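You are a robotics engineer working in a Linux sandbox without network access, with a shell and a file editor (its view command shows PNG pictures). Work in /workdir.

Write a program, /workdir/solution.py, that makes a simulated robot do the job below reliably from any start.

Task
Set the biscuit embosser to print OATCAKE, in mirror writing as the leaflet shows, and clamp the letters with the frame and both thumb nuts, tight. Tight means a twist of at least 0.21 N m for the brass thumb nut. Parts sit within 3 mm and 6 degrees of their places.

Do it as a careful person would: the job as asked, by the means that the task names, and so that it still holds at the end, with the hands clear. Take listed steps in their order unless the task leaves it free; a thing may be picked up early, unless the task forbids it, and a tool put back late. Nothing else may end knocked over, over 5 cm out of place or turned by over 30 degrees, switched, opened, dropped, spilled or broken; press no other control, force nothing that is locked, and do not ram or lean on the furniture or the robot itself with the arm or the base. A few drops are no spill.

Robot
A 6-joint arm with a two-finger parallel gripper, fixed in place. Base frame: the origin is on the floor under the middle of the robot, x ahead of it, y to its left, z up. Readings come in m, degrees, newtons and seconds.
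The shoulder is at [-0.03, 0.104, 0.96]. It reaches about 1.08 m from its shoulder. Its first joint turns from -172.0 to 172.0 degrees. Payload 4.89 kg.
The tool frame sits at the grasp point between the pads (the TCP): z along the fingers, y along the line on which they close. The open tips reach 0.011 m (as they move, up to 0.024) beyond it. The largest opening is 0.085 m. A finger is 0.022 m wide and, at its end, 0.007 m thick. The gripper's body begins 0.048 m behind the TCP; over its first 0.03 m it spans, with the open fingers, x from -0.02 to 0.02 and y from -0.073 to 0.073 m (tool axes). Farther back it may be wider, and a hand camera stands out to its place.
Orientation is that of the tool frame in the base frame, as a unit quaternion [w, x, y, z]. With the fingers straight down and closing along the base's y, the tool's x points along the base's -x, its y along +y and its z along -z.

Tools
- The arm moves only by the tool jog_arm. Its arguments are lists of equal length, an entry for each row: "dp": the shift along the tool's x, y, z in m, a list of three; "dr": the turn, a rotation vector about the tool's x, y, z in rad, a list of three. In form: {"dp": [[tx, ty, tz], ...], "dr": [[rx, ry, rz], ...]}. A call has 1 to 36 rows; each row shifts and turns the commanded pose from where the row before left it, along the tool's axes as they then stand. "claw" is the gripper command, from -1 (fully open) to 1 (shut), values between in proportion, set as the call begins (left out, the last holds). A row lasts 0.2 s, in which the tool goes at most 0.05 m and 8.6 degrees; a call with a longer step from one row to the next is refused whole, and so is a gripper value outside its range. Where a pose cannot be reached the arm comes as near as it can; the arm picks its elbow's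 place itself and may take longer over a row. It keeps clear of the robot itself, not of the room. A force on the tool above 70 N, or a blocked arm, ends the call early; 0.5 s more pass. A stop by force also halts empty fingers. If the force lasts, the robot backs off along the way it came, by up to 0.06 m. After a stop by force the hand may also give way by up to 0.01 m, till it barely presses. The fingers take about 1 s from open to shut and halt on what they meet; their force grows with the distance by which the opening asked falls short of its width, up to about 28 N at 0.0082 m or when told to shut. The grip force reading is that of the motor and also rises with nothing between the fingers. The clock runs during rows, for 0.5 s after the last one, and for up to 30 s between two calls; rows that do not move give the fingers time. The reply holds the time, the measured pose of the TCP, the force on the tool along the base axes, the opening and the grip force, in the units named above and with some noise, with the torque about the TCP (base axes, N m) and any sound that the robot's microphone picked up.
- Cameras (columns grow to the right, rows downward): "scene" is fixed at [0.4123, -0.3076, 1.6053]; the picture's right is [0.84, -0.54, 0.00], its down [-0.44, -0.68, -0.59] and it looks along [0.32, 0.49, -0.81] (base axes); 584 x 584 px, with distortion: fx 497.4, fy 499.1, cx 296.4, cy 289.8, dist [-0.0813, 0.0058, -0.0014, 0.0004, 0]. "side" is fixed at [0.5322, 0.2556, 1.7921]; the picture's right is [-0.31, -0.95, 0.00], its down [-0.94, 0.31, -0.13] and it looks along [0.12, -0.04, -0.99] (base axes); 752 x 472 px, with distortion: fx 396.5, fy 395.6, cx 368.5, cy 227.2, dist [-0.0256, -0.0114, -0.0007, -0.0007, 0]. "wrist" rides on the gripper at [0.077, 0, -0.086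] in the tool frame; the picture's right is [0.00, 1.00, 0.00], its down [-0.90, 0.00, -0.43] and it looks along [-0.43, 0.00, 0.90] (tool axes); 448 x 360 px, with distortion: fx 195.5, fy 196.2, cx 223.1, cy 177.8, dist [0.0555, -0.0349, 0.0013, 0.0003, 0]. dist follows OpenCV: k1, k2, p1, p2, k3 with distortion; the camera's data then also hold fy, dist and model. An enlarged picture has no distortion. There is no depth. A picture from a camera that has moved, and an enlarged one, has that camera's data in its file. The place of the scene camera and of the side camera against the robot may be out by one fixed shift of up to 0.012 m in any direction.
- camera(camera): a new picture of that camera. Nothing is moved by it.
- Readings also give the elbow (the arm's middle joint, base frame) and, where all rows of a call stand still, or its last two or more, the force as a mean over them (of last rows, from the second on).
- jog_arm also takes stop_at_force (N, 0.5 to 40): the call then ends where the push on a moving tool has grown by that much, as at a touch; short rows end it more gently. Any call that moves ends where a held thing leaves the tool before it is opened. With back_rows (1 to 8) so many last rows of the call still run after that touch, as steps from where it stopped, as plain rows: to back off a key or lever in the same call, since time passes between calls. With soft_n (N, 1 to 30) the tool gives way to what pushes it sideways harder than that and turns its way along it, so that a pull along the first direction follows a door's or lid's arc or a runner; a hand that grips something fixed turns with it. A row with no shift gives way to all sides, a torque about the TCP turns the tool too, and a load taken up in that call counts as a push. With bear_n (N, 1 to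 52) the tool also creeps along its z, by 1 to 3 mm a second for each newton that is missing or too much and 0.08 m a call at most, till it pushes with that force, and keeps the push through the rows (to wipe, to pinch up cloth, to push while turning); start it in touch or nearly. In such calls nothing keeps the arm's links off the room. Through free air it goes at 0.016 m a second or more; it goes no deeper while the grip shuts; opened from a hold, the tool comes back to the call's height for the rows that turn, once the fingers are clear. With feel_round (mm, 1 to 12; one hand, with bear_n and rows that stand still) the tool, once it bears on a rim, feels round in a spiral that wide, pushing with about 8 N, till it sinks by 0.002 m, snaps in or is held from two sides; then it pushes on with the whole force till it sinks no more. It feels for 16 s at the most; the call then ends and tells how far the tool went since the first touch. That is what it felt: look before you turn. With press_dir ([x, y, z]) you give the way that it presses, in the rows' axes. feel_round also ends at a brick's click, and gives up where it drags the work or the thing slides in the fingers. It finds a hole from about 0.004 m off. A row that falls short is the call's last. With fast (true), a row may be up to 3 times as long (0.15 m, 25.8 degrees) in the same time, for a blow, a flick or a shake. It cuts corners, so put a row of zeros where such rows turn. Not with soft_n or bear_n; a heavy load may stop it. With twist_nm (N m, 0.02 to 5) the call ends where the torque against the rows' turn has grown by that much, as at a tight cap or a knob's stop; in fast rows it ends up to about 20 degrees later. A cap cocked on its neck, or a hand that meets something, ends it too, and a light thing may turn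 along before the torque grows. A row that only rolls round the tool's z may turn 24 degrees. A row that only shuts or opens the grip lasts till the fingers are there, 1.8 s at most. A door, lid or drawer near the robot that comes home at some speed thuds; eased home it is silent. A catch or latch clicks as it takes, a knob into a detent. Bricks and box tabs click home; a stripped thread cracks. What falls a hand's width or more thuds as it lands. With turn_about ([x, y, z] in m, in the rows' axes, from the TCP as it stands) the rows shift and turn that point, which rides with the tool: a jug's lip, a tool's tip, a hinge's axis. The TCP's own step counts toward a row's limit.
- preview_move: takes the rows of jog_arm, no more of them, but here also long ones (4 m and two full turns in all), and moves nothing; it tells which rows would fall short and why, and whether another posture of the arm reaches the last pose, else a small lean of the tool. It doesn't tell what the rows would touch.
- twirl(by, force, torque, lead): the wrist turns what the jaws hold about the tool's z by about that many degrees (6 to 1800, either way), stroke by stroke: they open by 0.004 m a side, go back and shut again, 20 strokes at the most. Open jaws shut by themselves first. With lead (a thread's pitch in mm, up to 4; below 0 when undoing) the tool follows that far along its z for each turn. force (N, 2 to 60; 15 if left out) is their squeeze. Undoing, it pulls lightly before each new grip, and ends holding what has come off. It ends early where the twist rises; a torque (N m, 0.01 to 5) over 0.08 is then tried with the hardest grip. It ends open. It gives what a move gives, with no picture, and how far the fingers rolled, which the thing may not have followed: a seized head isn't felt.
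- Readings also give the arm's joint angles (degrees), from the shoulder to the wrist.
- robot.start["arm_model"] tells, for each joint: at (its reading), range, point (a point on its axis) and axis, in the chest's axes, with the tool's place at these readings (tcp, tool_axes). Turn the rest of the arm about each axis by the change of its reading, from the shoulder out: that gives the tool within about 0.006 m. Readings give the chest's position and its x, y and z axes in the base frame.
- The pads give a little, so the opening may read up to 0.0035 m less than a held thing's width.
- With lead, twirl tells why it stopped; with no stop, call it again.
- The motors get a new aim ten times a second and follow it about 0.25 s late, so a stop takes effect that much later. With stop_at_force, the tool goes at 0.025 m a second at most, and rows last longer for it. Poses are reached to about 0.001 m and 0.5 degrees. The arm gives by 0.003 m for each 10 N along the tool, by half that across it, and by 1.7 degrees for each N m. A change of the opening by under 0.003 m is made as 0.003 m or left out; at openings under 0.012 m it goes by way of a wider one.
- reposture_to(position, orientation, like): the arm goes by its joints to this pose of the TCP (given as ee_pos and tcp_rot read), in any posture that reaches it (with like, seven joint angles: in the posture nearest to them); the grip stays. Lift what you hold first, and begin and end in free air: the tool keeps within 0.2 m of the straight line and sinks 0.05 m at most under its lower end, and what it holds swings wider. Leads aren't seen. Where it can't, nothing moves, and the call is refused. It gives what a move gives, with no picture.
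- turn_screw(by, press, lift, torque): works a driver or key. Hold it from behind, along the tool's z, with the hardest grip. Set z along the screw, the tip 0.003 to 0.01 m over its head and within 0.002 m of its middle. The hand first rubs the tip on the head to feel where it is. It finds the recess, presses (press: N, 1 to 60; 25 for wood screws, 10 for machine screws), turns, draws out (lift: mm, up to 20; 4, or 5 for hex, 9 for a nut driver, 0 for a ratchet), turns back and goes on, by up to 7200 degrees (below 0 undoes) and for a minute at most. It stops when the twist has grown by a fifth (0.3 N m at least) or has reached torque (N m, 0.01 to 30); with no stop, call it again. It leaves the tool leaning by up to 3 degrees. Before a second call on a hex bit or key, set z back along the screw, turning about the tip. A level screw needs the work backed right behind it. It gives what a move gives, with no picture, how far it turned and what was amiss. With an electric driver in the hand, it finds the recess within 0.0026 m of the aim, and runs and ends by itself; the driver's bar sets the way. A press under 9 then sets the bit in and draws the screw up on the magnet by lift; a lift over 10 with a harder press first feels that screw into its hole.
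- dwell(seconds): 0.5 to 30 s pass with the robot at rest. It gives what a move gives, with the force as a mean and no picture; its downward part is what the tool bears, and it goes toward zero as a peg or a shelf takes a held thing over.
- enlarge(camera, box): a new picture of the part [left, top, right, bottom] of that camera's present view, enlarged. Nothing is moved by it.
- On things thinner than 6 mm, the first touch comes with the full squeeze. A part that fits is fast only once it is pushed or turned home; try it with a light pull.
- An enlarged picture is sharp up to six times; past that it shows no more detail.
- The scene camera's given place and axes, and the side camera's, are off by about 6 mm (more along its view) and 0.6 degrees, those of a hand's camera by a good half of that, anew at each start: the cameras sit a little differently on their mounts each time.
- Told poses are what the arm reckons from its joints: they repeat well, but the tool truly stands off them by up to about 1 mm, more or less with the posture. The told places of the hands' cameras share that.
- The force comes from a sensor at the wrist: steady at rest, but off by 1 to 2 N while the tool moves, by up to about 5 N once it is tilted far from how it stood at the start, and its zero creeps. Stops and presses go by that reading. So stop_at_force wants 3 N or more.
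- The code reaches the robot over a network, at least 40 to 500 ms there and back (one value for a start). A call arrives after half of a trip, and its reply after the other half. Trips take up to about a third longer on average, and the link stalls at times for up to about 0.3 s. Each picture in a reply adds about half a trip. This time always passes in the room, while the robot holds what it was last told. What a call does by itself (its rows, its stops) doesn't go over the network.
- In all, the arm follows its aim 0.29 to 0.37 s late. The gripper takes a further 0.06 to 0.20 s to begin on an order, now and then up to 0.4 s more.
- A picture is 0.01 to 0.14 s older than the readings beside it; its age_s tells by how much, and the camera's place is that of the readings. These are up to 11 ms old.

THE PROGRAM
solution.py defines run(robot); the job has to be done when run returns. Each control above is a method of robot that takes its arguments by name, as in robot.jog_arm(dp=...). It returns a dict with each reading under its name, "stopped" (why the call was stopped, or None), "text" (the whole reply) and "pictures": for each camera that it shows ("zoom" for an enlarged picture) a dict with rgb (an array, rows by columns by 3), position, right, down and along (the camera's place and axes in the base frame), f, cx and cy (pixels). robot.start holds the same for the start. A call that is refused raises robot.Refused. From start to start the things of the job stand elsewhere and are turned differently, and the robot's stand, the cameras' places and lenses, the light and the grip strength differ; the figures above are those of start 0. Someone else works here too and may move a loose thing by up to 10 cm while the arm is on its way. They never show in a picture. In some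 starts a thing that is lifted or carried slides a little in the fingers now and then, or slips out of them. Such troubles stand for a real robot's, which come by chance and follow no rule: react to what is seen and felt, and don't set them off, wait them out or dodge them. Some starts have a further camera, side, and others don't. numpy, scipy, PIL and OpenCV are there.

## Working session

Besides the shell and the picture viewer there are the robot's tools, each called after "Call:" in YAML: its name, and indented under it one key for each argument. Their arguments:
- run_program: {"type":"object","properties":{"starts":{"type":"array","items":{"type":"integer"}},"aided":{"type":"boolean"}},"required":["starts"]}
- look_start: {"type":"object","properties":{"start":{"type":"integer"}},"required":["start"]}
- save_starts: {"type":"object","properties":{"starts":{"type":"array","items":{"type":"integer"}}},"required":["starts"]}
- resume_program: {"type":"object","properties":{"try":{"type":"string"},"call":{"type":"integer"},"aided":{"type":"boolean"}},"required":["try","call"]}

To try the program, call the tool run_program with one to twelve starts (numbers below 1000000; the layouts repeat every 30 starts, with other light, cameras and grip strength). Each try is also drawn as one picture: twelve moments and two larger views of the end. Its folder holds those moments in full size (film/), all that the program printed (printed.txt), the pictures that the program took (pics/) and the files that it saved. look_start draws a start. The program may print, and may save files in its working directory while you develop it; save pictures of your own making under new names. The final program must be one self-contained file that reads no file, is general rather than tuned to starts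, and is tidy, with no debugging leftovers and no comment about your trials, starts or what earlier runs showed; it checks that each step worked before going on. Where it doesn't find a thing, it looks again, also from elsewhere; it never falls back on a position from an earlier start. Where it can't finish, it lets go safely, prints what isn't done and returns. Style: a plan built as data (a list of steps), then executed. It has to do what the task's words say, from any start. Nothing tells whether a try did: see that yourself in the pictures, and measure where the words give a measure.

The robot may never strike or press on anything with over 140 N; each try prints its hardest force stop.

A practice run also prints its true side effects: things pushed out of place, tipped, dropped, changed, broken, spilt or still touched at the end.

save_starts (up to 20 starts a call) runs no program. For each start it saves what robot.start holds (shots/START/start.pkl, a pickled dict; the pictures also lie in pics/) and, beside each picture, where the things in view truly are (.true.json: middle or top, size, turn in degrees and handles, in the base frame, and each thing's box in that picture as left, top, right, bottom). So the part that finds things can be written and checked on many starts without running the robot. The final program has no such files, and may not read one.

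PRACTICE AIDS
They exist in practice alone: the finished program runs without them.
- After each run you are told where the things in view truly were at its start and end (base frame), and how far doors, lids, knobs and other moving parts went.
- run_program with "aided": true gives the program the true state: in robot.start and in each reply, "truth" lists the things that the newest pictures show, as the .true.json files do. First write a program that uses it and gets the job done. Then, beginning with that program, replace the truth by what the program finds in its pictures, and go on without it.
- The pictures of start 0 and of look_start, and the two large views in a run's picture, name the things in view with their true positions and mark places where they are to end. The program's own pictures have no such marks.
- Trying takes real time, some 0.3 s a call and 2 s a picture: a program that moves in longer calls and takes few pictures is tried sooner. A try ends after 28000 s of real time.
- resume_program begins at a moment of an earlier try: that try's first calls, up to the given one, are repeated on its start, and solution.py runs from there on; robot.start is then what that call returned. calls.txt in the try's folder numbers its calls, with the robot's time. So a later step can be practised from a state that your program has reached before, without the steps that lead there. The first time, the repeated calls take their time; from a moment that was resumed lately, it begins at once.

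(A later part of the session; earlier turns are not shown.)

View /workdir/dev/grid0.png

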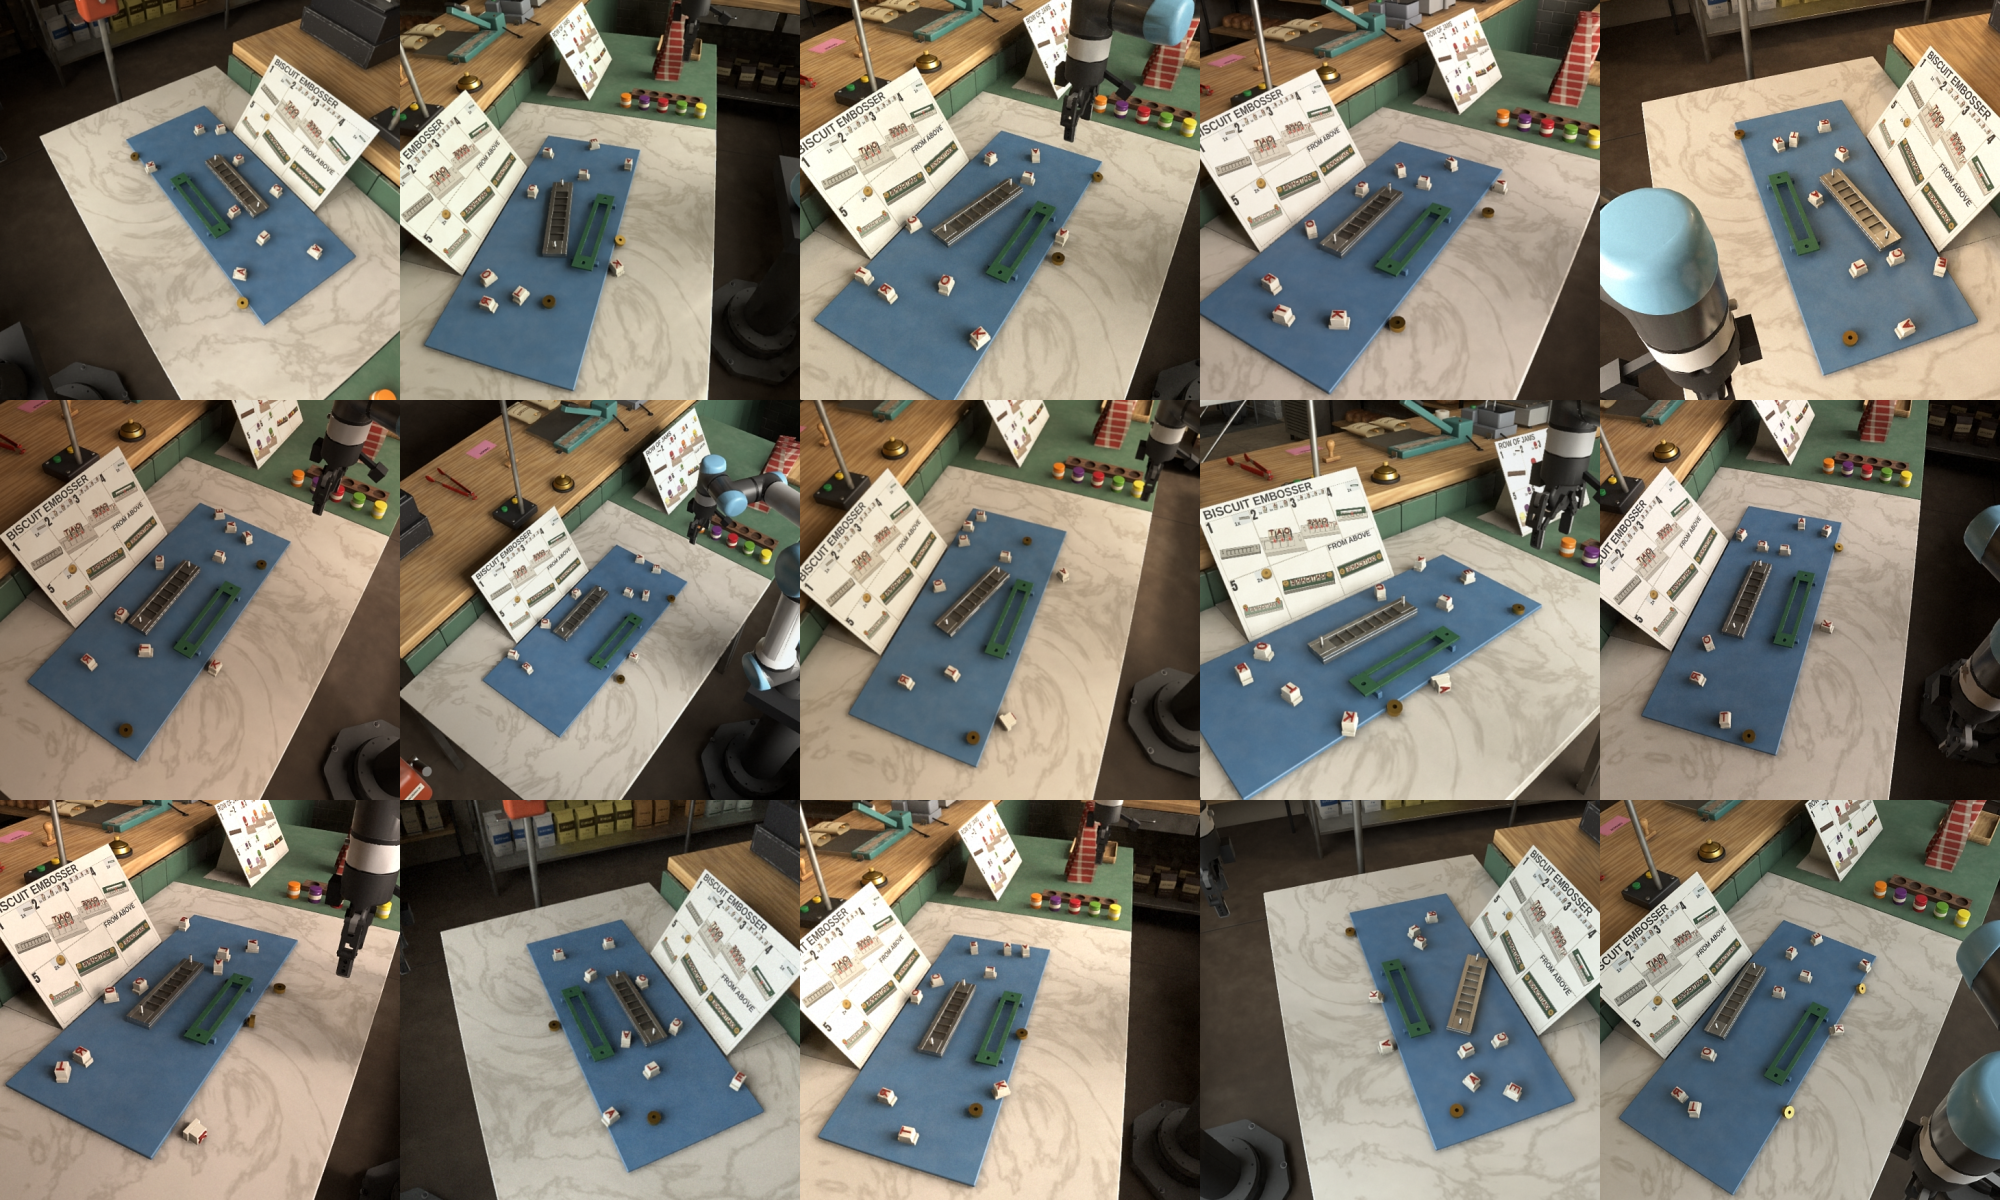

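View /workdir/dev/grid1.png

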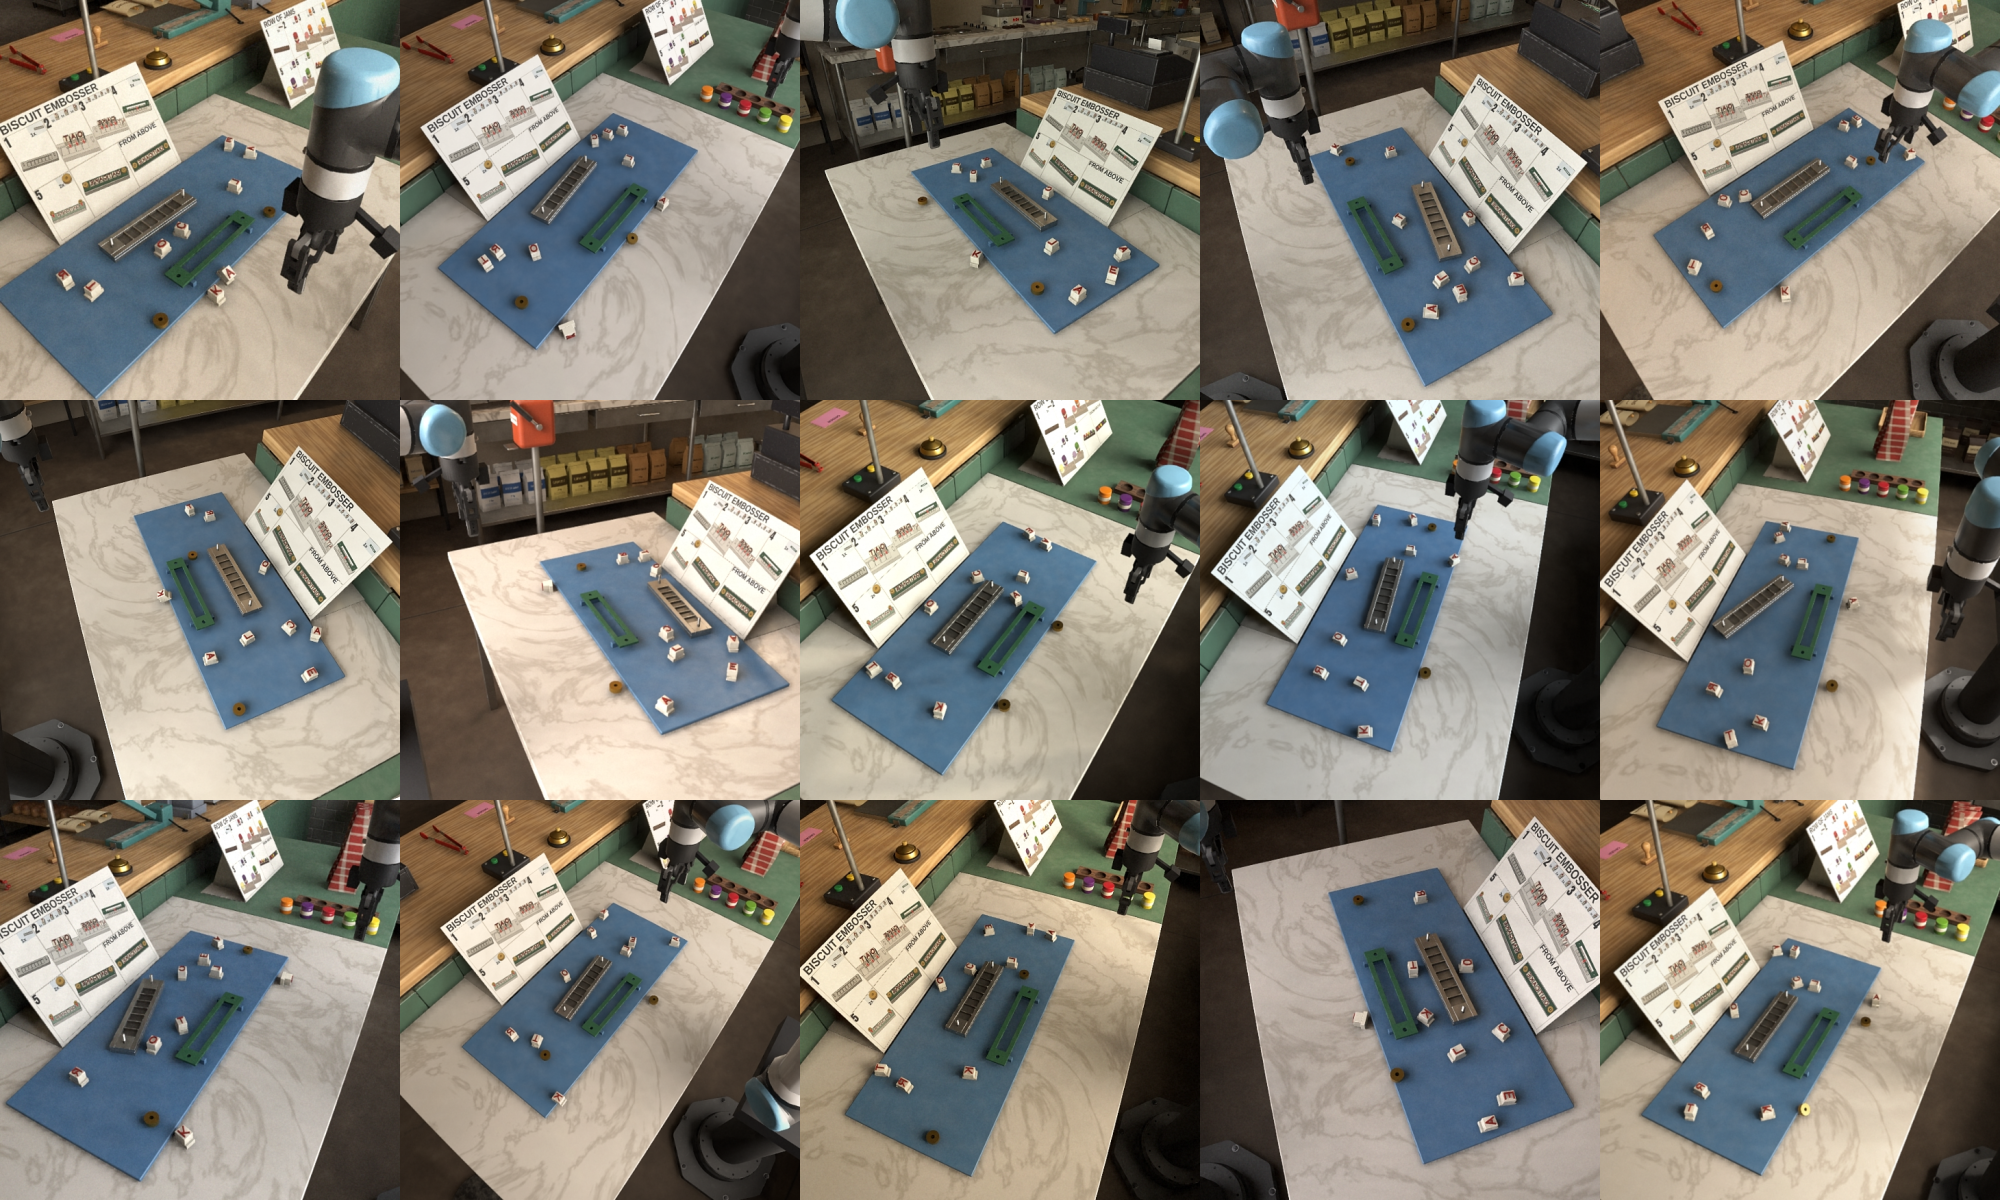

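```bash
cd /workdir && cat > solution.py <<'EOF'
import numpy as np, pickle
def run(robot):
    print(robot.start.get('truth'))
    for cam, box in [('scene',[0,80,290,370]),('scene',[0,120,140,260]),('scene',[120,100,260,240]),('scene',[20,230,160,370]),('scene',[140,200,290,350]),('scene',[130,280,330,400]),('scene',[200,320,420,460]),('scene',[300,370,420,490])]:
        r = robot.enlarge(camera=cam, box=box)
        p = r['pictures']['zoom']
        print({k:(v if k!='rgb' else v.shape) for k,v in p.items()}, r['text'])
    r = robot.camera(camera='wrist')
    print(r['text'], list(r['pictures']))
    r = robot.jog_arm(dp=[[0,0,0.01]], dr=[[0,0,0]])
    print(r['text'], list(r['pictures']), list(r))
    r = robot.enlarge(camera='wrist', box=[100,100,300,300])
    p = r['pictures']['zoom']
    print({k:(v if k!='rgb' else v.shape) for k,v in p.items()}, r['text'])
    r = robot.enlarge(camera='wrist', box=[0,0,448,360])
    p = r['pictures']['zoom']
    print({k:(v if k!='rgb' else v.shape) for k,v in p.items()}, r['text'])
    r = robot.enlarge(camera='wrist', box=[200,150,240,180])
    p = r['pictures']['zoom']
    print({k:(v if k!='rgb' else v.shape) for k,v in p.items()}, r['text'])
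    print(dir(robot))
EOF
```

```text
(no output)
```

Call:
run_program:
  starts: [8]
  aided: true

```text
start 8: the program ran to its end; ended at 2 s after 13 calls; force stops 0; side effects: none; picture: runs/003_start8/film.png
truly, at the start (base frame, m): embosser bed middle [0.865, 0.15, 0.774], turned -90.0 degrees; letter o block middle [0.939, 0.36, 0.766], turned 123.0 degrees; letter a block middle [0.989, -0.133, 0.766], turned 23.0 degrees; letter t block middle [0.797, 0.376, 0.765], turned 101.0 degrees; letter c block middle [0.952, 0.037, 0.766], turned -115.0 degrees; letter a block middle [0.639, 0.138, 0.751], turned -22.0 degrees; letter k block middle [0.67, 0.334, 0.765], turned -138.0 degrees; letter e block middle [0.858, -0.18, 0.766], turned -12.0 degrees; clamp frame middle [0.725, 0.15, 0.767], turned -90.0 degrees; brass thumb nut middle [0.654, 0.247, 0.75], turned 96.0 degrees; brass thumb nut middle [0.685, -0.165, 0.758], turned -132.0 degrees; letter l block middle [0.815, -0.05, 0.766], turned -81.0 degrees; blue prep board middle [0.835, 0.15, 0.752], turned -90.0 degrees
truly, at the end (base frame, m): embosser bed middle [0.865, 0.15, 0.774], turned -90.0 degrees; letter o block middle [0.939, 0.36, 0.766], turned 123.0 degrees; letter a block middle [0.989, -0.133, 0.766], turned 23.0 degrees; letter t block middle [0.797, 0.376, 0.765], turned 101.0 degrees; letter c block middle [0.952, 0.037, 0.766], turned -115.0 degrees; letter a block middle [0.639, 0.138, 0.751], turned -22.0 degrees; letter k block middle [0.67, 0.334, 0.765], turned -138.0 degrees; letter e block middle [0.858, -0.18, 0.766], turned -12.0 degrees; clamp frame middle [0.725, 0.15, 0.767], turned -90.0 degrees; brass thumb nut middle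 [0.654, 0.247, 0.75], turned 96.0 degrees; brass thumb nut middle [0.685, -0.165, 0.758], turned -132.0 degrees; letter l block middle [0.815, -0.05, 0.766], turned -81.0 degrees; blue prep board middle [0.835, 0.15, 0.752], turned -90.0 degrees
228, -0.5517, -0.5547]), 'f': 1728.6, 'cx': 255.6, 'cy': 26.9, 'age_s': 0.043, 'rgb': (584, 584, 3)} 2.63 times; it has an f, cx and cy of its own
{'position': array([0.2167, 0.6105, 1.3773]), 'right': array([-0.6631, -0.7486,  0.    ]), 'down': array([-0.4153,  0.3678, -0.832 ]), 'along': array([ 0.6228, -0.5517, -0.5547]), 'f': 3148.1, 'cx': -16.3, 'cy': -383.8, 'age_s': 0.023, 'rgb': (584, 584, 3)} 4.79 times; it has an f, cx and cy of its own
taken ['wrist']
t: 1.7
ee_pos: [0.5923, -0.0776, 1.0069]
tcp_rot: [0.0, 0.0, 1.0, 0.0]
wrist_force: [0.2, -0.1, 0.0]
ft_torque: [0.01, 0.05, 0.0]
gripper_width: 0.0851
gripper_force: 0.1
joint angles: [-22.7, 7.1, 0.0, 102.7, 109.7, 90.0, -22.7]
elbow: [0.1108, -0.0138, 1.3819]
joints allow a turn about the tool's z of: [190.0, -150.0]
chest position: [0.0002, -0.0, 0.9599]
chest axes: [[1.0, 0.0, 0.0], [0.0, 1.0, 0.0], [0.0, 0.0, 1.0]] [] ['stopped', 'text', 't', 'ee_pos', 'tcp_rot', 'wrist_force', 'ft_torque', 'gripper_width', 'gripper_force', 'joint angles', 'elbow', "joints allow a turn about the tool's z of", 'chest position', 'chest axes', 'truth', 'pictures']
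{'position': array([ 0.5155, -0.0769,  1.0924]), 'right': array([-1.8e-03,  1.0e+00,  8.0e-04]), 'down': array([0.9024, 0.0014, 0.4307]), 'along': array([ 0.4307,  0.0014, -0.9024]), 'f': 356.4, 'cx': 264.8, 'cy': 140.3, 'age_s': 0.029, 'rgb': (358, 448, 3)} 1.82 times; it has an f, cx and cy of its own
{'position': array([ 0.5155, -0.0769,  1.0924]), 'right': array([-1.8e-03,  1.0e+00,  7.0e-04]), 'down': array([0.9024, 0.0014, 0.4307]), 'along': array([ 0.4307,  0.0014, -0.9024]), 'f': 175.9, 'cx': 222.5, 'cy': 177.9, 'age_s': 0.032, 'rgb': (358, 448, 3)} 0.90 times; it has an f, cx and cy of its own
{'position': array([ 0.5155, -0.0769,  1.0923]), 'right': array([-1.8e-03,  1.0e+00,  7.0e-04]), 'down': array([0.9024, 0.0014, 0.4308]), 'along': array([ 0.4308,  0.0014, -0.9024]), 'f': 2190.6, 'cx': 258.4, 'cy': 322.1, 'age_s': 0.021, 'rgb': (358, 448, 3)} 11.21 times; it has an f, cx and cy of its own
['Refused', '__class__', '__delattr__', '__dict__', '__dir__', '__doc__', '__eq__', '__firstlineno__', '__format__', '__ge__', '__getattr__', '__getattribute__', '__getstate__', '__gt__', '__hash__', '__init__', '__init_subclass__', '__le__', '__lt__', '__module__', '__ne__', '__new__', '__reduce__', '__reduce_ex__', '__repr__', '__setattr__', '__sizeof__', '__static_attributes__', '__str__', '__subclasshook__', '__weakref__', '_answer', '_n', 'start']
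```

```bash
cd /workdir && ls -R runs/003_start8 | head -60; cat runs/003_start8/calls.txt; python3 -c "
import cv2, numpy as np, glob
fs=sorted(glob.glob('runs/003_start8/pics/*zoom*.png'))
print(fs)
ims=[cv2.imread(f) for f in fs[:8]]
ims=[cv2.resize(i,(584,584)) for i in ims]
cv2.imwrite('dev/a.png',np.vstack([np.hstack(ims[:3]),np.hstack(ims[3:6])]))
cv2.imwrite('dev/b.png',np.hstack(ims[6:8]))
"
```

```text
runs/003_start8:
calls.txt
film
film.png
pics
printed.txt
solution.py

runs/003_start8/film:
00_0s.png
01_0s.png
02_0s.png
03_0s.png
04_0s.png
05_0s.png
06_2s.png
07_2s.png
08_2s.png
09_2s.png
10_2s.png
11_2s.png

runs/003_start8/pics:
000_scene.json
000_scene.png
000_side.json
000_side.png
000_wrist.json
000_wrist.png
001_zoom.json
001_zoom.png
002_zoom.json
002_zoom.png
003_zoom.json
003_zoom.png
004_zoom.json
004_zoom.png
005_zoom.json
005_zoom.png
006_zoom.json
006_zoom.png
007_zoom.json
007_zoom.png
008_zoom.json
008_zoom.png
009_wrist.json
009_wrist.png
011_zoom.json
011_zoom.png
012_zoom.json
012_zoom.png
013_zoom.json
013_zoom.png
1 0.1 s enlarge
2 0.1 s enlarge
3 0.2 s enlarge
4 0.3 s enlarge
5 0.4 s enlarge
6 0.5 s enlarge
7 0.5 s enlarge
8 0.6 s enlarge
9 0.7 s camera
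10 1.7 s jog_arm
11 1.7 s enlarge
12 1.8 s enlarge
13 1.9 s enlarge
['runs/003_start8/pics/001_zoom.png', 'runs/003_start8/pics/002_zoom.png', 'runs/003_start8/pics/003_zoom.png', 'runs/003_start8/pics/004_zoom.png', 'runs/003_start8/pics/005_zoom.png', 'runs/003_start8/pics/006_zoom.png', 'runs/003_start8/pics/007_zoom.png', 'runs/003_start8/pics/008_zoom.png', 'runs/003_start8/pics/011_zoom.png', 'runs/003_start8/pics/012_zoom.png', 'runs/003_start8/pics/013_zoom.png']
```

View /workdir/dev/a.png

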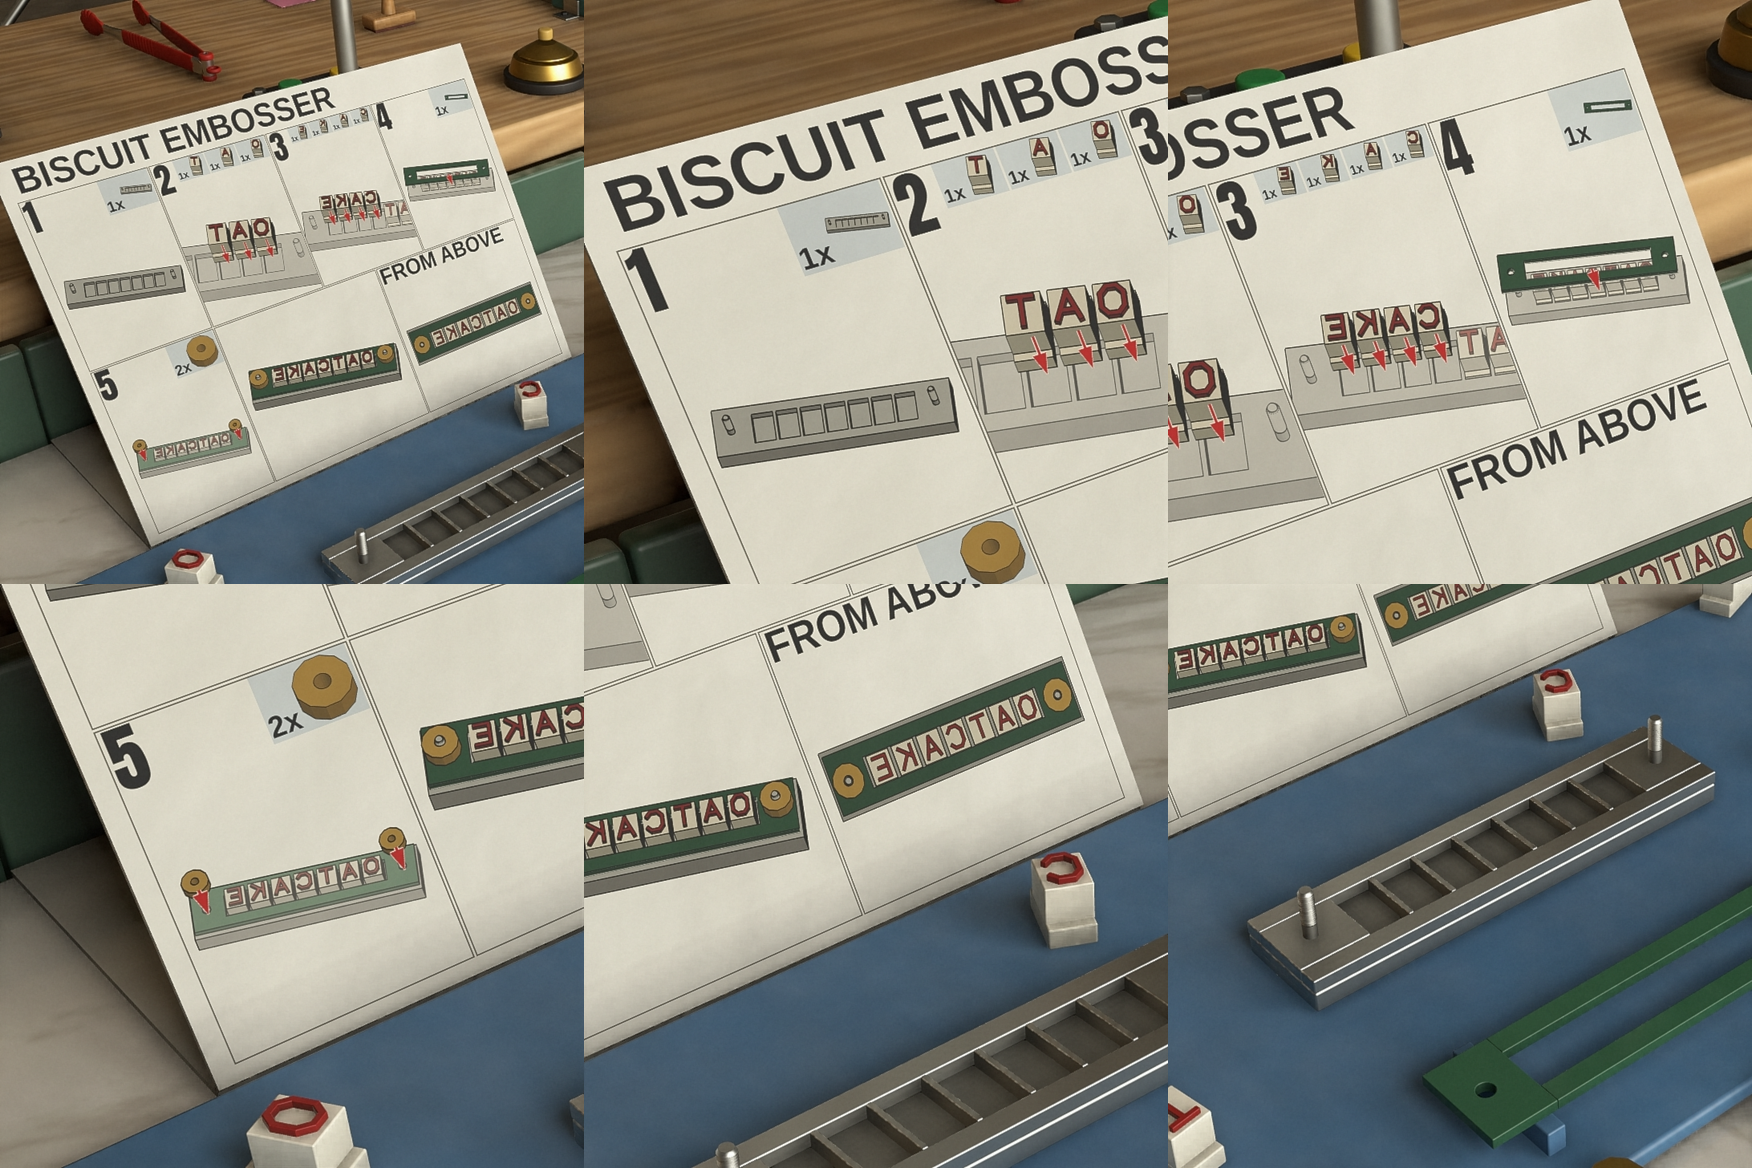

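View /workdir/dev/b.png

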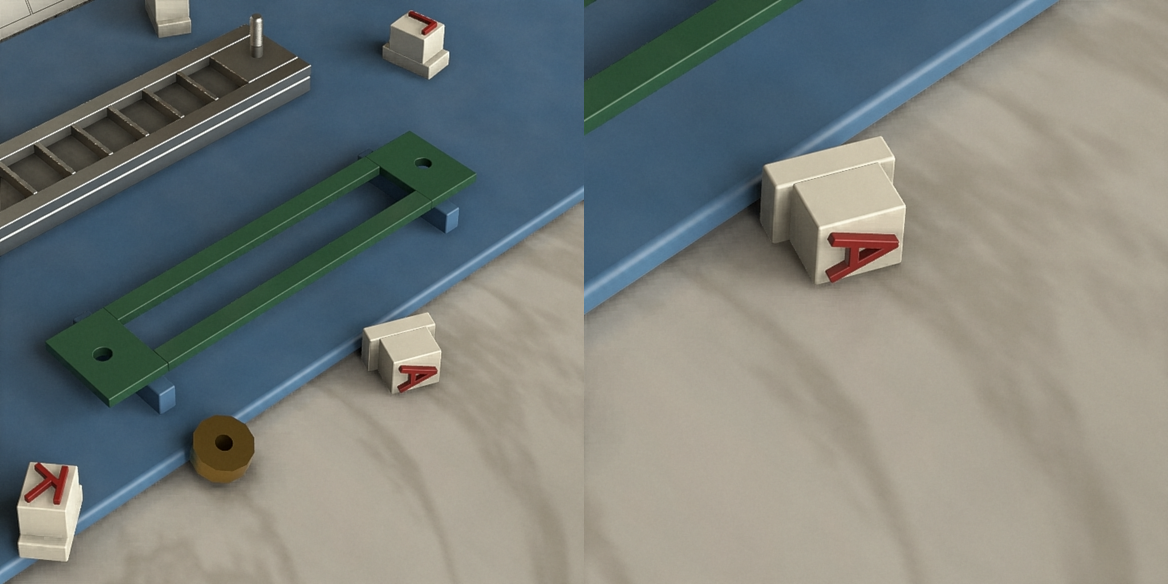

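View /workdir/runs/003_start8/film.png

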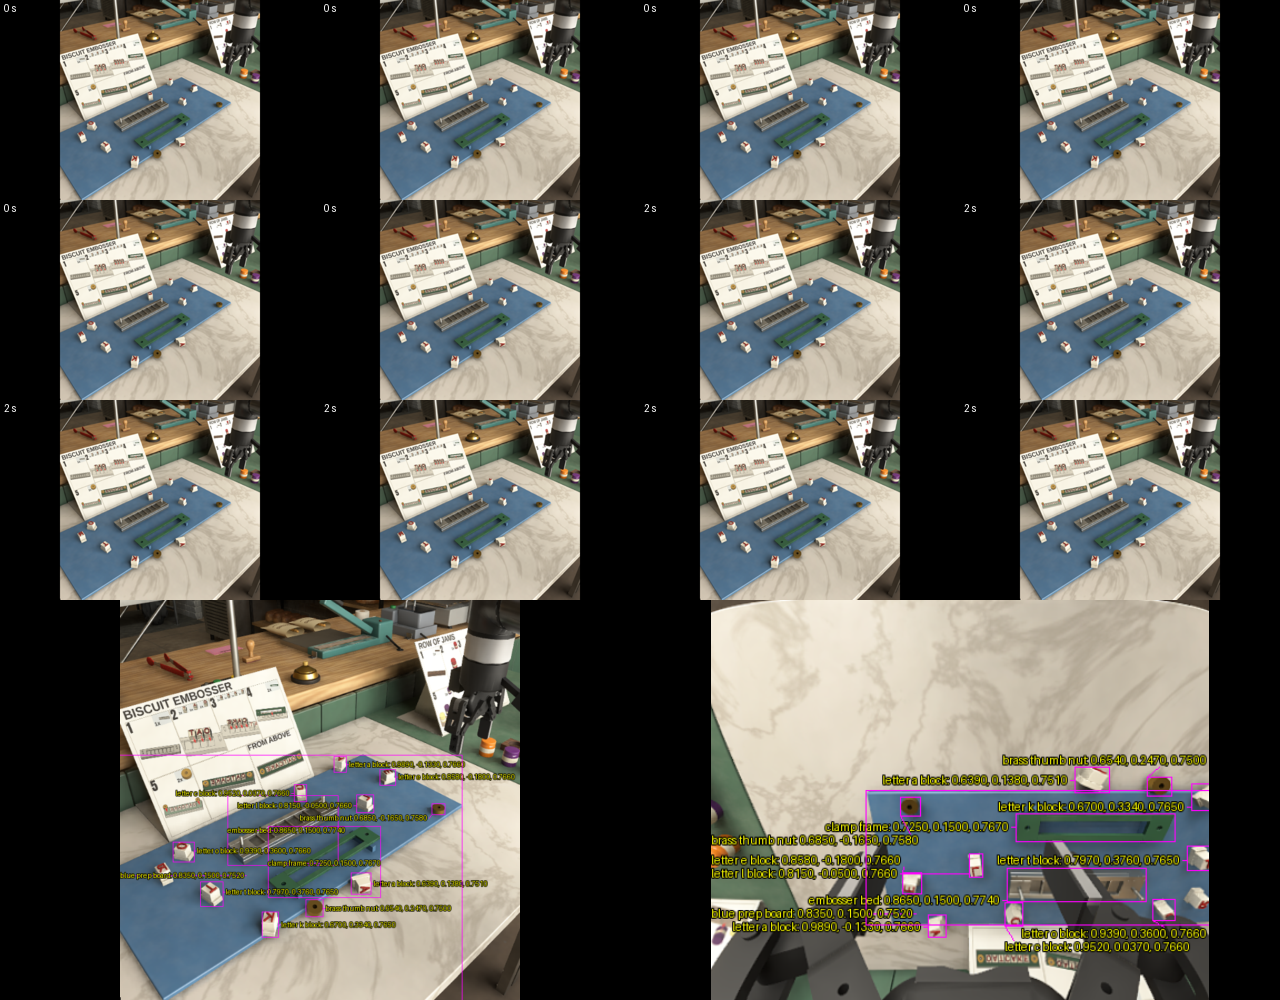

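Call:
look_start:
  start: 1

```text
t: 0.0
ee_pos: [0.5168, -0.2312, 1.0871]
tcp_rot: [0.0, 0.0, 1.0, -0.001]
wrist_force: [0.0, 0.0, 0.0]
ft_torque: [0.0, 0.0, 0.0]
gripper_width: 0.0853
gripper_force: 0.1
joint angles: [-42.0, 0.8, 0.0, 97.4, 98.3, 90.0, -42.0]
elbow: [0.0688, 0.0009, 1.3851]
chest position: [0.0001, 0.0001, 0.96]
chest axes: [[1.0, -0.0002, 0.0], [0.0002, 1.0, 0.0], [0.0, 0.0, 1.0]]
pictures: runs/004_start1/pics/000_scene.png, runs/004_start1/pics/000_wrist.png, runs/004_start1/pics/000_side.png
```

```bash
cd /workdir && head -c 5000 runs/003_start8/printed.txt; echo; python3 -c "
import json
for c in ['scene','side','wrist']:
  t=json.load(open(f'shots/18/pics/000_{c}.true.json'))
  for x in t['things']: print(x)
  print()
"
```

```text
[{'name': 'embosser bed', 'centre': [0.865, 0.15, 0.774], 'size': [0.26, 0.06, 0.048], 'yaw': -90.0, 'tilt': 0, 'foot_top_z': [0.75, 0.798]}, {'name': 'letter o block', 'centre': [0.939, 0.36, 0.766], 'size': [0.022, 0.036, 0.031], 'yaw': 123.0, 'tilt': 0, 'foot_top_z': [0.75, 0.781]}, {'name': 'letter a block', 'centre': [0.989, -0.133, 0.766], 'size': [0.022, 0.036, 0.031], 'yaw': 23.0, 'tilt': 0, 'foot_top_z': [0.75, 0.781]}, {'name': 'letter t block', 'centre': [0.797, 0.376, 0.765], 'size': [0.022, 0.036, 0.031], 'yaw': 101.0, 'tilt': 0, 'foot_top_z': [0.75, 0.781]}, {'name': 'letter c block', 'centre': [0.952, 0.037, 0.766], 'size': [0.022, 0.036, 0.031], 'yaw': -115.0, 'tilt': 0, 'foot_top_z': [0.75, 0.781]}, {'name': 'letter a block', 'centre': [0.639, 0.138, 0.751], 'size': [0.022, 0.036, 0.031], 'yaw': -22.0, 'tilt': 90, 'foot_top_z': [0.74, 0.762]}, {'name': 'letter k block', 'centre': [0.67, 0.334, 0.765], 'size': [0.022, 0.036, 0.031], 'yaw': -138.0, 'tilt': 0, 'foot_top_z': [0.75, 0.781]}, {'name':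 'letter e block', 'centre': [0.858, -0.18, 0.766], 'size': [0.022, 0.036, 0.031], 'yaw': -12.0, 'tilt': 0, 'foot_top_z': [0.75, 0.781]}, {'name': 'clamp frame', 'centre': [0.725, 0.15, 0.767], 'size': [0.256, 0.052, 0.006], 'yaw': -90.0, 'tilt': 0, 'foot_top_z': [0.764, 0.77]}, {'name': 'brass thumb nut', 'centre': [0.654, 0.247, 0.75], 'size': [0.03, 0.03, 0.016], 'yaw': 96.0, 'tilt': 16, 'foot_top_z': [0.738, 0.762]}, {'name': 'brass thumb nut', 'centre': [0.685, -0.165, 0.758], 'size': [0.03, 0.03, 0.016], 'yaw': -132.0, 'tilt': 0, 'foot_top_z': [0.75, 0.766]}, {'name': 'letter l block', 'centre': [0.815, -0.05, 0.766], 'size': [0.022, 0.036, 0.031], 'yaw': -81.0, 'tilt': 0, 'foot_top_z': [0.75, 0.781]}, {'name': 'blue prep board', 'centre': [0.835, 0.15, 0.752], 'size': [0.78, 0.34, 0.024], 'yaw': -90.0, 'tilt': 0, 'foot_top_z': [0.74, 0.764]}]
{'position': array([0.2167, 0.6105, 1.3773]), 'right': array([-0.6631, -0.7486,  0.    ]), 'down': array([-0.4153,  0.3678, -0.832 ]), 'along': array([ 0.6228, -0.5517, -0.5547]), 'f': 1288.7, 'cx': 596.5, 'cy': 421.9, 'age_s': 0.032, 'rgb': (584, 584, 3)} 1.96 times; it has an f, cx and cy of its own
{'position': array([0.2167, 0.6105, 1.3773]), 'right': array([-0.6631, -0.7486,  0.    ]), 'down': array([-0.4153,  0.3678, -0.832 ]), 'along': array([ 0.6228, -0.5517, -0.5547]), 'f': 2627.4, 'cx': 1212.5, 'cy': 697.1, 'age_s': 0.045, 'rgb': (584, 584, 3)} 4.00 times; it has an f, cx and cy of its own
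{'position': array([0.2167, 0.6105, 1.3773]), 'right': array([-0.6631, -0.7486,  0.    ]), 'down': array([-0.4153,  0.3678, -0.832 ]), 'along': array([ 0.6228, -0.5517, -0.5547]), 'f': 2697.6, 'cx': 733.4, 'cy': 786.8, 'age_s': 0.024, 'rgb': (584, 584, 3)} 4.11 times; it has an f, cx and cy of its own
{'position': array([0.2167, 0.6105, 1.3773]), 'right': array([-0.6631, -0.7486,  0.    ]), 'down': array([-0.4153,  0.3678, -0.832 ]), 'along': array([ 0.6228, -0.5517, -0.5547]), 'f': 2659.7, 'cx': 1138.1, 'cy': 249.1, 'age_s': 0.037, 'rgb': (584, 584, 3)} 4.05 times; it has an f, cx and cy of its own
{'position': array([0.2167, 0.6105, 1.3773]), 'right': array([-0.6631, -0.7486,  0.    ]), 'down': array([-0.4153,  0.3678, -0.832 ]), 'along': array([ 0.6228, -0.5517, -0.5547]), 'f': 2542.1, 'cx': 608.8, 'cy': 349.1, 'age_s': 0.027, 'rgb': (584, 584, 3)} 3.87 times; it has an f, cx and cy of its own
{'position': array([0.2167, 0.6105, 1.3773]), 'right': array([-0.6631, -0.7486,  0.    ]), 'down': array([-0.4153,  0.3678, -0.832 ]), 'along': array([ 0.6228, -0.5517, -0.5547]), 'f': 1903.9, 'cx': 486.3, 'cy': 145.5, 'age_s': 0.03, 'rgb': (584, 584, 3)} 2.90 times; it has an f, cx and cy of its own
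{'position': array([0.2167, 0.6105, 1.3773]), 'right': array([-0.6631, -0.7486,  0.    ]), 'down': array([-0.4153,  0.3678, -0.832 ]), 'along': array([ 0.6228, -0.5517, -0.5547]), 'f': 1728.6, 'cx': 255.6, 'cy': 26.9, 'age_s': 0.043, 'rgb': (584, 584, 3)} 2.63 times; it has an f, cx and cy of its own
{'position': array([0.2167, 0.6105, 1.3773]), 'right': array([-0.6631, -0.7486,  0.    ]), 'down': array([-0.4153,  0.3678, -0.832 ]), 'along': array([ 0.6228, -0.5517, -0.5547]), 'f': 3148.1, 'cx': -16.3, 'cy': -383.8, 'age_s': 0.023, 'rgb': (584, 584, 3)} 4.79 times; it has an f, cx and cy of its own
taken ['wrist']
t: 1.7
ee_pos: [0.5923, -0.0776, 1.0069]
tcp_rot: [0.0, 0.0, 1.0, 0.0]
wrist_force: [0.2, -0.1, 0.0]
ft_torque: [0.01, 0.05, 0.0]
gripper_width: 0.0851
gripper_force: 0.1
joint angles: [-22.7, 7.1, 0.0, 102.7, 109.7, 90.0, -22.7]
elbow: [0.1108, -0.0138, 1.3819]
joints allow a turn about the tool's z of: [190.0, -150.0]
chest position: [0.0002, -0.0, 0.9599]
chest axes: [[1.0, 0.0, 0.0], [0.0, 1.0, 0.0], [0.0, 0.0, 1.0]] [] ['stopped', 'text', 't', 'ee_pos', 'tcp_rot', 'wrist_force', 'ft_torque', 'gripper_width', 'gripper_force', 'joint angles', 'elbow', "joints allow a turn about the tool's z of", 'chest position', 'chest axes', 'truth', 'pictures']
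{'position'
{'name': 'embosser bed', 'centre': [0.844, 0.07, 0.774], 'size': [0.26, 0.06, 0.048], 'yaw': 78.0, 'tilt': 0, 'foot_top_z': [0.75, 0.798], 'box': [308, 263, 383, 384]}
{'name': 'letter o block', 'centre': [0.928, 0.028, 0.766], 'size': [0.022, 0.036, 0.031], 'yaw': -180.0, 'tilt': 0, 'foot_top_z': [0.75, 0.781], 'box': [382, 307, 402, 331]}
{'name': 'letter a block', 'centre': [0.927, -0.182, 0.766], 'size': [0.022, 0.036, 0.031], 'yaw': -114.0, 'tilt': 0, 'foot_top_z': [0.75, 0.781], 'box': [449, 396, 474, 418]}
{'name': 'letter t block', 'centre': [0.755, 0.106, 0.765], 'size': [0.022, 0.036, 0.031], 'yaw': 26.0, 'tilt': 0, 'foot_top_z': [0.75, 0.781], 'box': [280, 311, 302, 335]}
{'name': 'letter c block', 'centre': [0.855, -0.1, 0.766], 'size': [0.022, 0.036, 0.031], 'yaw': -86.0, 'tilt': 0, 'foot_top_z': [0.75, 0.781], 'box': [385, 374, 410, 400]}
{'name': 'letter a block', 'centre': [0.703, -0.16, 0.766], 'size': [0.022, 0.036, 0.031], 'yaw': 57.0, 'tilt': 0, 'foot_top_z': [0.75, 0.781], 'box': [325, 443, 349, 466]}
{'name': 'letter k block', 'centre': [0.701, 0.463, 0.765], 'size': [0.022, 0.036, 0.031], 'yaw': -147.0, 'tilt': 0, 'foot_top_z': [0.75, 0.781], 'box': [190, 209, 209, 228]}
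{'name': 'letter e block', 'centre': [0.786, -0.15, 0.766], 'size': [0.022, 0.036, 0.031], 'yaw': -8.0, 'tilt': 0, 'foot_top_z': [0.75, 0.781], 'box': [368, 414, 390, 443]}
{'name': 'clamp frame', 'centre': [0.675, 0.1, 0.767], 'size': [0.256, 0.052, 0.006], 'yaw': -90.0, 'tilt': 0, 'foot_top_z': [0.764, 0.77], 'box': [214, 286, 298, 402]}
{'name': 'brass thumb nut', 'centre': [0.722, 0.391, 0.758], 'size': [0.03, 0.03, 0.016], 'yaw': -169.0, 'tilt': 0, 'foot_top_z': [0.75, 0.766], 'box': [212, 229, 226, 242]}
{'name': 'brass thumb nut', 'centre': [0.642, -0.163, 0.758], 'size': [0.03, 0.03, 0.016], 'yaw': -26.0, 'tilt': 0, 'foot_top_z': [0.75, 0.766], 'box': [294, 463, 313, 485]}
{'name': 'blue prep board', 'centre': [0.785, 0.1, 0.752], 'size': [0.78, 0.34, 0.024], 'yaw': -90.0, 'tilt': 0, 'foot_top_z': [0.74, 0.764], 'box': [161, 186, 517, 563]}
{'name': 'letter l block', 'centre': [0.765, -0.1, 0.766], 'size': [0.022, 0.036, 0.031], 'yaw': -81.0, 'tilt': 0, 'foot_top_z': [0.75, 0.781], 'box': [339, 395, 365, 422]}
{'name': 'letter r block', 'centre': [0.855, 0.37, 0.766], 'size': [0.022, 0.036, 0.031], 'yaw': -94.0, 'tilt': 0, 'foot_top_z': [0.75, 0.781], 'box': [270, 213, 288, 232]}

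{'name': 'embosser bed', 'centre': [0.844, 0.07, 0.774], 'size': [0.26, 0.06, 0.048], 'yaw': 78.0, 'tilt': 0, 'foot_top_z': [0.75, 0.798], 'box': [342, 138, 499, 209]}
{'name': 'letter o block', 'centre': [0.928, 0.028, 0.766], 'size': [0.022, 0.036, 0.031], 'yaw': -180.0, 'tilt': 0, 'foot_top_z': [0.75, 0.781], 'box': [434, 118, 456, 137]}
{'name': 'letter a block', 'centre': [0.927, -0.182, 0.766], 'size': [0.022, 0.036, 0.031], 'yaw': -114.0, 'tilt': 0, 'foot_top_z': [0.75, 0.781], 'box': [555, 122, 578, 147]}
{'name': 'letter t block', 'centre': [0.755, 0.106, 0.765], 'size': [0.022, 0.036, 0.031], 'yaw': 26.0, 'tilt': 0, 'foot_top_z': [0.75, 0.781], 'box': [385, 211, 409, 233]}
{'name': 'letter c block', 'centre': [0.855, -0.1, 0.766], 'size': [0.022, 0.036, 0.031], 'yaw': -86.0, 'tilt': 0, 'foot_top_z': [0.75, 0.781], 'box': [511, 161, 529, 183]}
{'name': 'letter a block', 'centre': [0.703, -0.16, 0.766], 'size': [0.022, 0.036, 0.031], 'yaw': 57.0, 'tilt': 0, 'foot_top_z': [0.75, 0.781], 'box': [543, 248, 569, 273]}
{'name': 'letter k block', 'centre': [0.701, 0.463, 0.765], 'size': [0.022, 0.036, 0.031], 'yaw': -147.0, 'tilt': 0, 'foot_top_z': [0.75, 0.781], 'box': [169, 232, 196, 256]}
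{'name': 'letter e block', 'centre': [0.786, -0.15, 0.766], 'size': [0.022, 0.036, 0.031], 'yaw': -8.0, 'tilt': 0, 'foot_top_z': [0.75, 0.781], 'box': [537, 201, 560, 220]}
{'name': 'clamp frame', 'centre': [0.675, 0.1, 0.767], 'size': [0.256, 0.052, 0.006], 'yaw': -90.0, 'tilt': 0, 'foot_top_z': [0.764, 0.77], 'box': [321, 249, 478, 288]}
{'name': 'brass thumb nut', 'centre': [0.722, 0.391, 0.758], 'size': [0.03, 0.03, 0.016], 'yaw': -169.0, 'tilt': 0, 'foot_top_z': [0.75, 0.766], 'box': [216, 225, 236, 243]}
{'name': 'brass thumb nut', 'centre': [0.642, -0.163, 0.758], 'size': [0.03, 0.03, 0.016], 'yaw': -26.0, 'tilt': 0, 'foot_top_z': [0.75, 0.766], 'box': [549, 287, 568, 306]}
{'name': 'blue prep board', 'centre': [0.785, 0.1, 0.752], 'size': [0.78, 0.34, 0.024], 'yaw': -90.0, 'tilt': 0, 'foot_top_z': [0.74, 0.764], 'box': [162, 106, 634, 317]}
{'name': 'letter l block', 'centre': [0.765, -0.1, 0.766], 'size': [0.022, 0.036, 0.031], 'yaw': -81.0, 'tilt': 0, 'foot_top_z': [0.75, 0.781], 'box': [511, 211, 530, 235]}
{'name': 'letter r block', 'centre': [0.855, 0.37, 0.766], 'size': [0.022, 0.036, 0.031], 'yaw': -94.0, 'tilt': 0, 'foot_top_z': [0.75, 0.781], 'box': [236, 148, 254, 171]}

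{'name': 'embosser bed', 'centre': [0.844, 0.07, 0.774], 'size': [0.26, 0.06, 0.048], 'yaw': 78.0, 'tilt': 0, 'foot_top_z': [0.75, 0.798], 'box': [145, 245, 241, 286]}
{'name': 'letter o block', 'centre': [0.928, 0.028, 0.766], 'size': [0.022, 0.036, 0.031], 'yaw': -180.0, 'tilt': 0, 'foot_top_z': [0.75, 0.781], 'box': [160, 280, 177, 298]}
{'name': 'letter a block', 'centre': [0.927, -0.182, 0.766], 'size': [0.022, 0.036, 0.031], 'yaw': -114.0, 'tilt': 0, 'foot_top_z': [0.75, 0.781]}
{'name': 'letter t block', 'centre': [0.755, 0.106, 0.765], 'size': [0.022, 0.036, 0.031], 'yaw': 26.0, 'tilt': 0, 'foot_top_z': [0.75, 0.781], 'box': [187, 222, 206, 243]}
{'name': 'letter c block', 'centre': [0.855, -0.1, 0.766], 'size': [0.022, 0.036, 0.031], 'yaw': -86.0, 'tilt': 0, 'foot_top_z': [0.75, 0.781]}
{'name': 'letter a block', 'centre': [0.703, -0.16, 0.766], 'size': [0.022, 0.036, 0.031], 'yaw': 57.0, 'tilt': 0, 'foot_top_z': [0.75, 0.781], 'box': [44, 200, 71, 224]}
{'name': 'letter k block', 'centre': [0.701, 0.463, 0.765], 'size': [0.022, 0.036, 0.031], 'yaw': -147.0, 'tilt': 0, 'foot_top_z': [0.75, 0.781], 'box': [363, 200, 392, 223]}
{'name': 'letter e block', 'centre': [0.786, -0.15, 0.766], 'size': [0.022, 0.036, 0.031], 'yaw': -8.0, 'tilt': 0, 'foot_top_z': [0.75, 0.781], 'box': [64, 236, 90, 254]}
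{'name': 'clamp frame', 'centre': [0.675, 0.1, 0.767], 'size': [0.256, 0.052, 0.006], 'yaw': -90.0, 'tilt': 0, 'foot_top_z': [0.764, 0.77], 'box': [118, 189, 258, 214]}
{'name': 'brass thumb nut', 'centre': [0.722, 0.391, 0.758], 'size': [0.03, 0.03, 0.016], 'yaw': -169.0, 'tilt': 0, 'foot_top_z': [0.75, 0.766], 'box': [328, 212, 347, 228]}
{'name': 'brass thumb nut', 'centre': [0.642, -0.163, 0.758], 'size': [0.03, 0.03, 0.016], 'yaw': -26.0, 'tilt': 0, 'foot_top_z': [0.75, 0.766], 'box': [34, 176, 56, 193]}
{'name': 'blue prep board', 'centre': [0.785, 0.1, 0.752], 'size': [0.78, 0.34, 0.024], 'yaw': -90.0, 'tilt': 0, 'foot_top_z': [0.74, 0.764], 'box': [-19, 167, 402, 291]}
{'name': 'letter l block', 'centre': [0.765, -0.1, 0.766], 'size': [0.022, 0.036, 0.031], 'yaw': -81.0, 'tilt': 0, 'foot_top_z': [0.75, 0.781], 'box': [85, 226, 109, 248]}
{'name': 'letter r block', 'centre': [0.855, 0.37, 0.766], 'size': [0.022, 0.036, 0.031], 'yaw': -94.0, 'tilt': 0, 'foot_top_z': [0.75, 0.781]}
```

```bash
cd /workdir && python3 -c "
import cv2, numpy as np
a=cv2.imread('runs/004_start1/pics/000_scene.png'); b=cv2.imread('runs/004_start1/pics/000_side.png')
a=cv2.resize(a,None,fx=1.5,fy=1.5); b=cv2.resize(b,None,fx=876/472,fy=876/472)
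cv2.imwrite('dev/a.png',np.hstack([a,b[:876]]))
"
```

```text
(no output)
```

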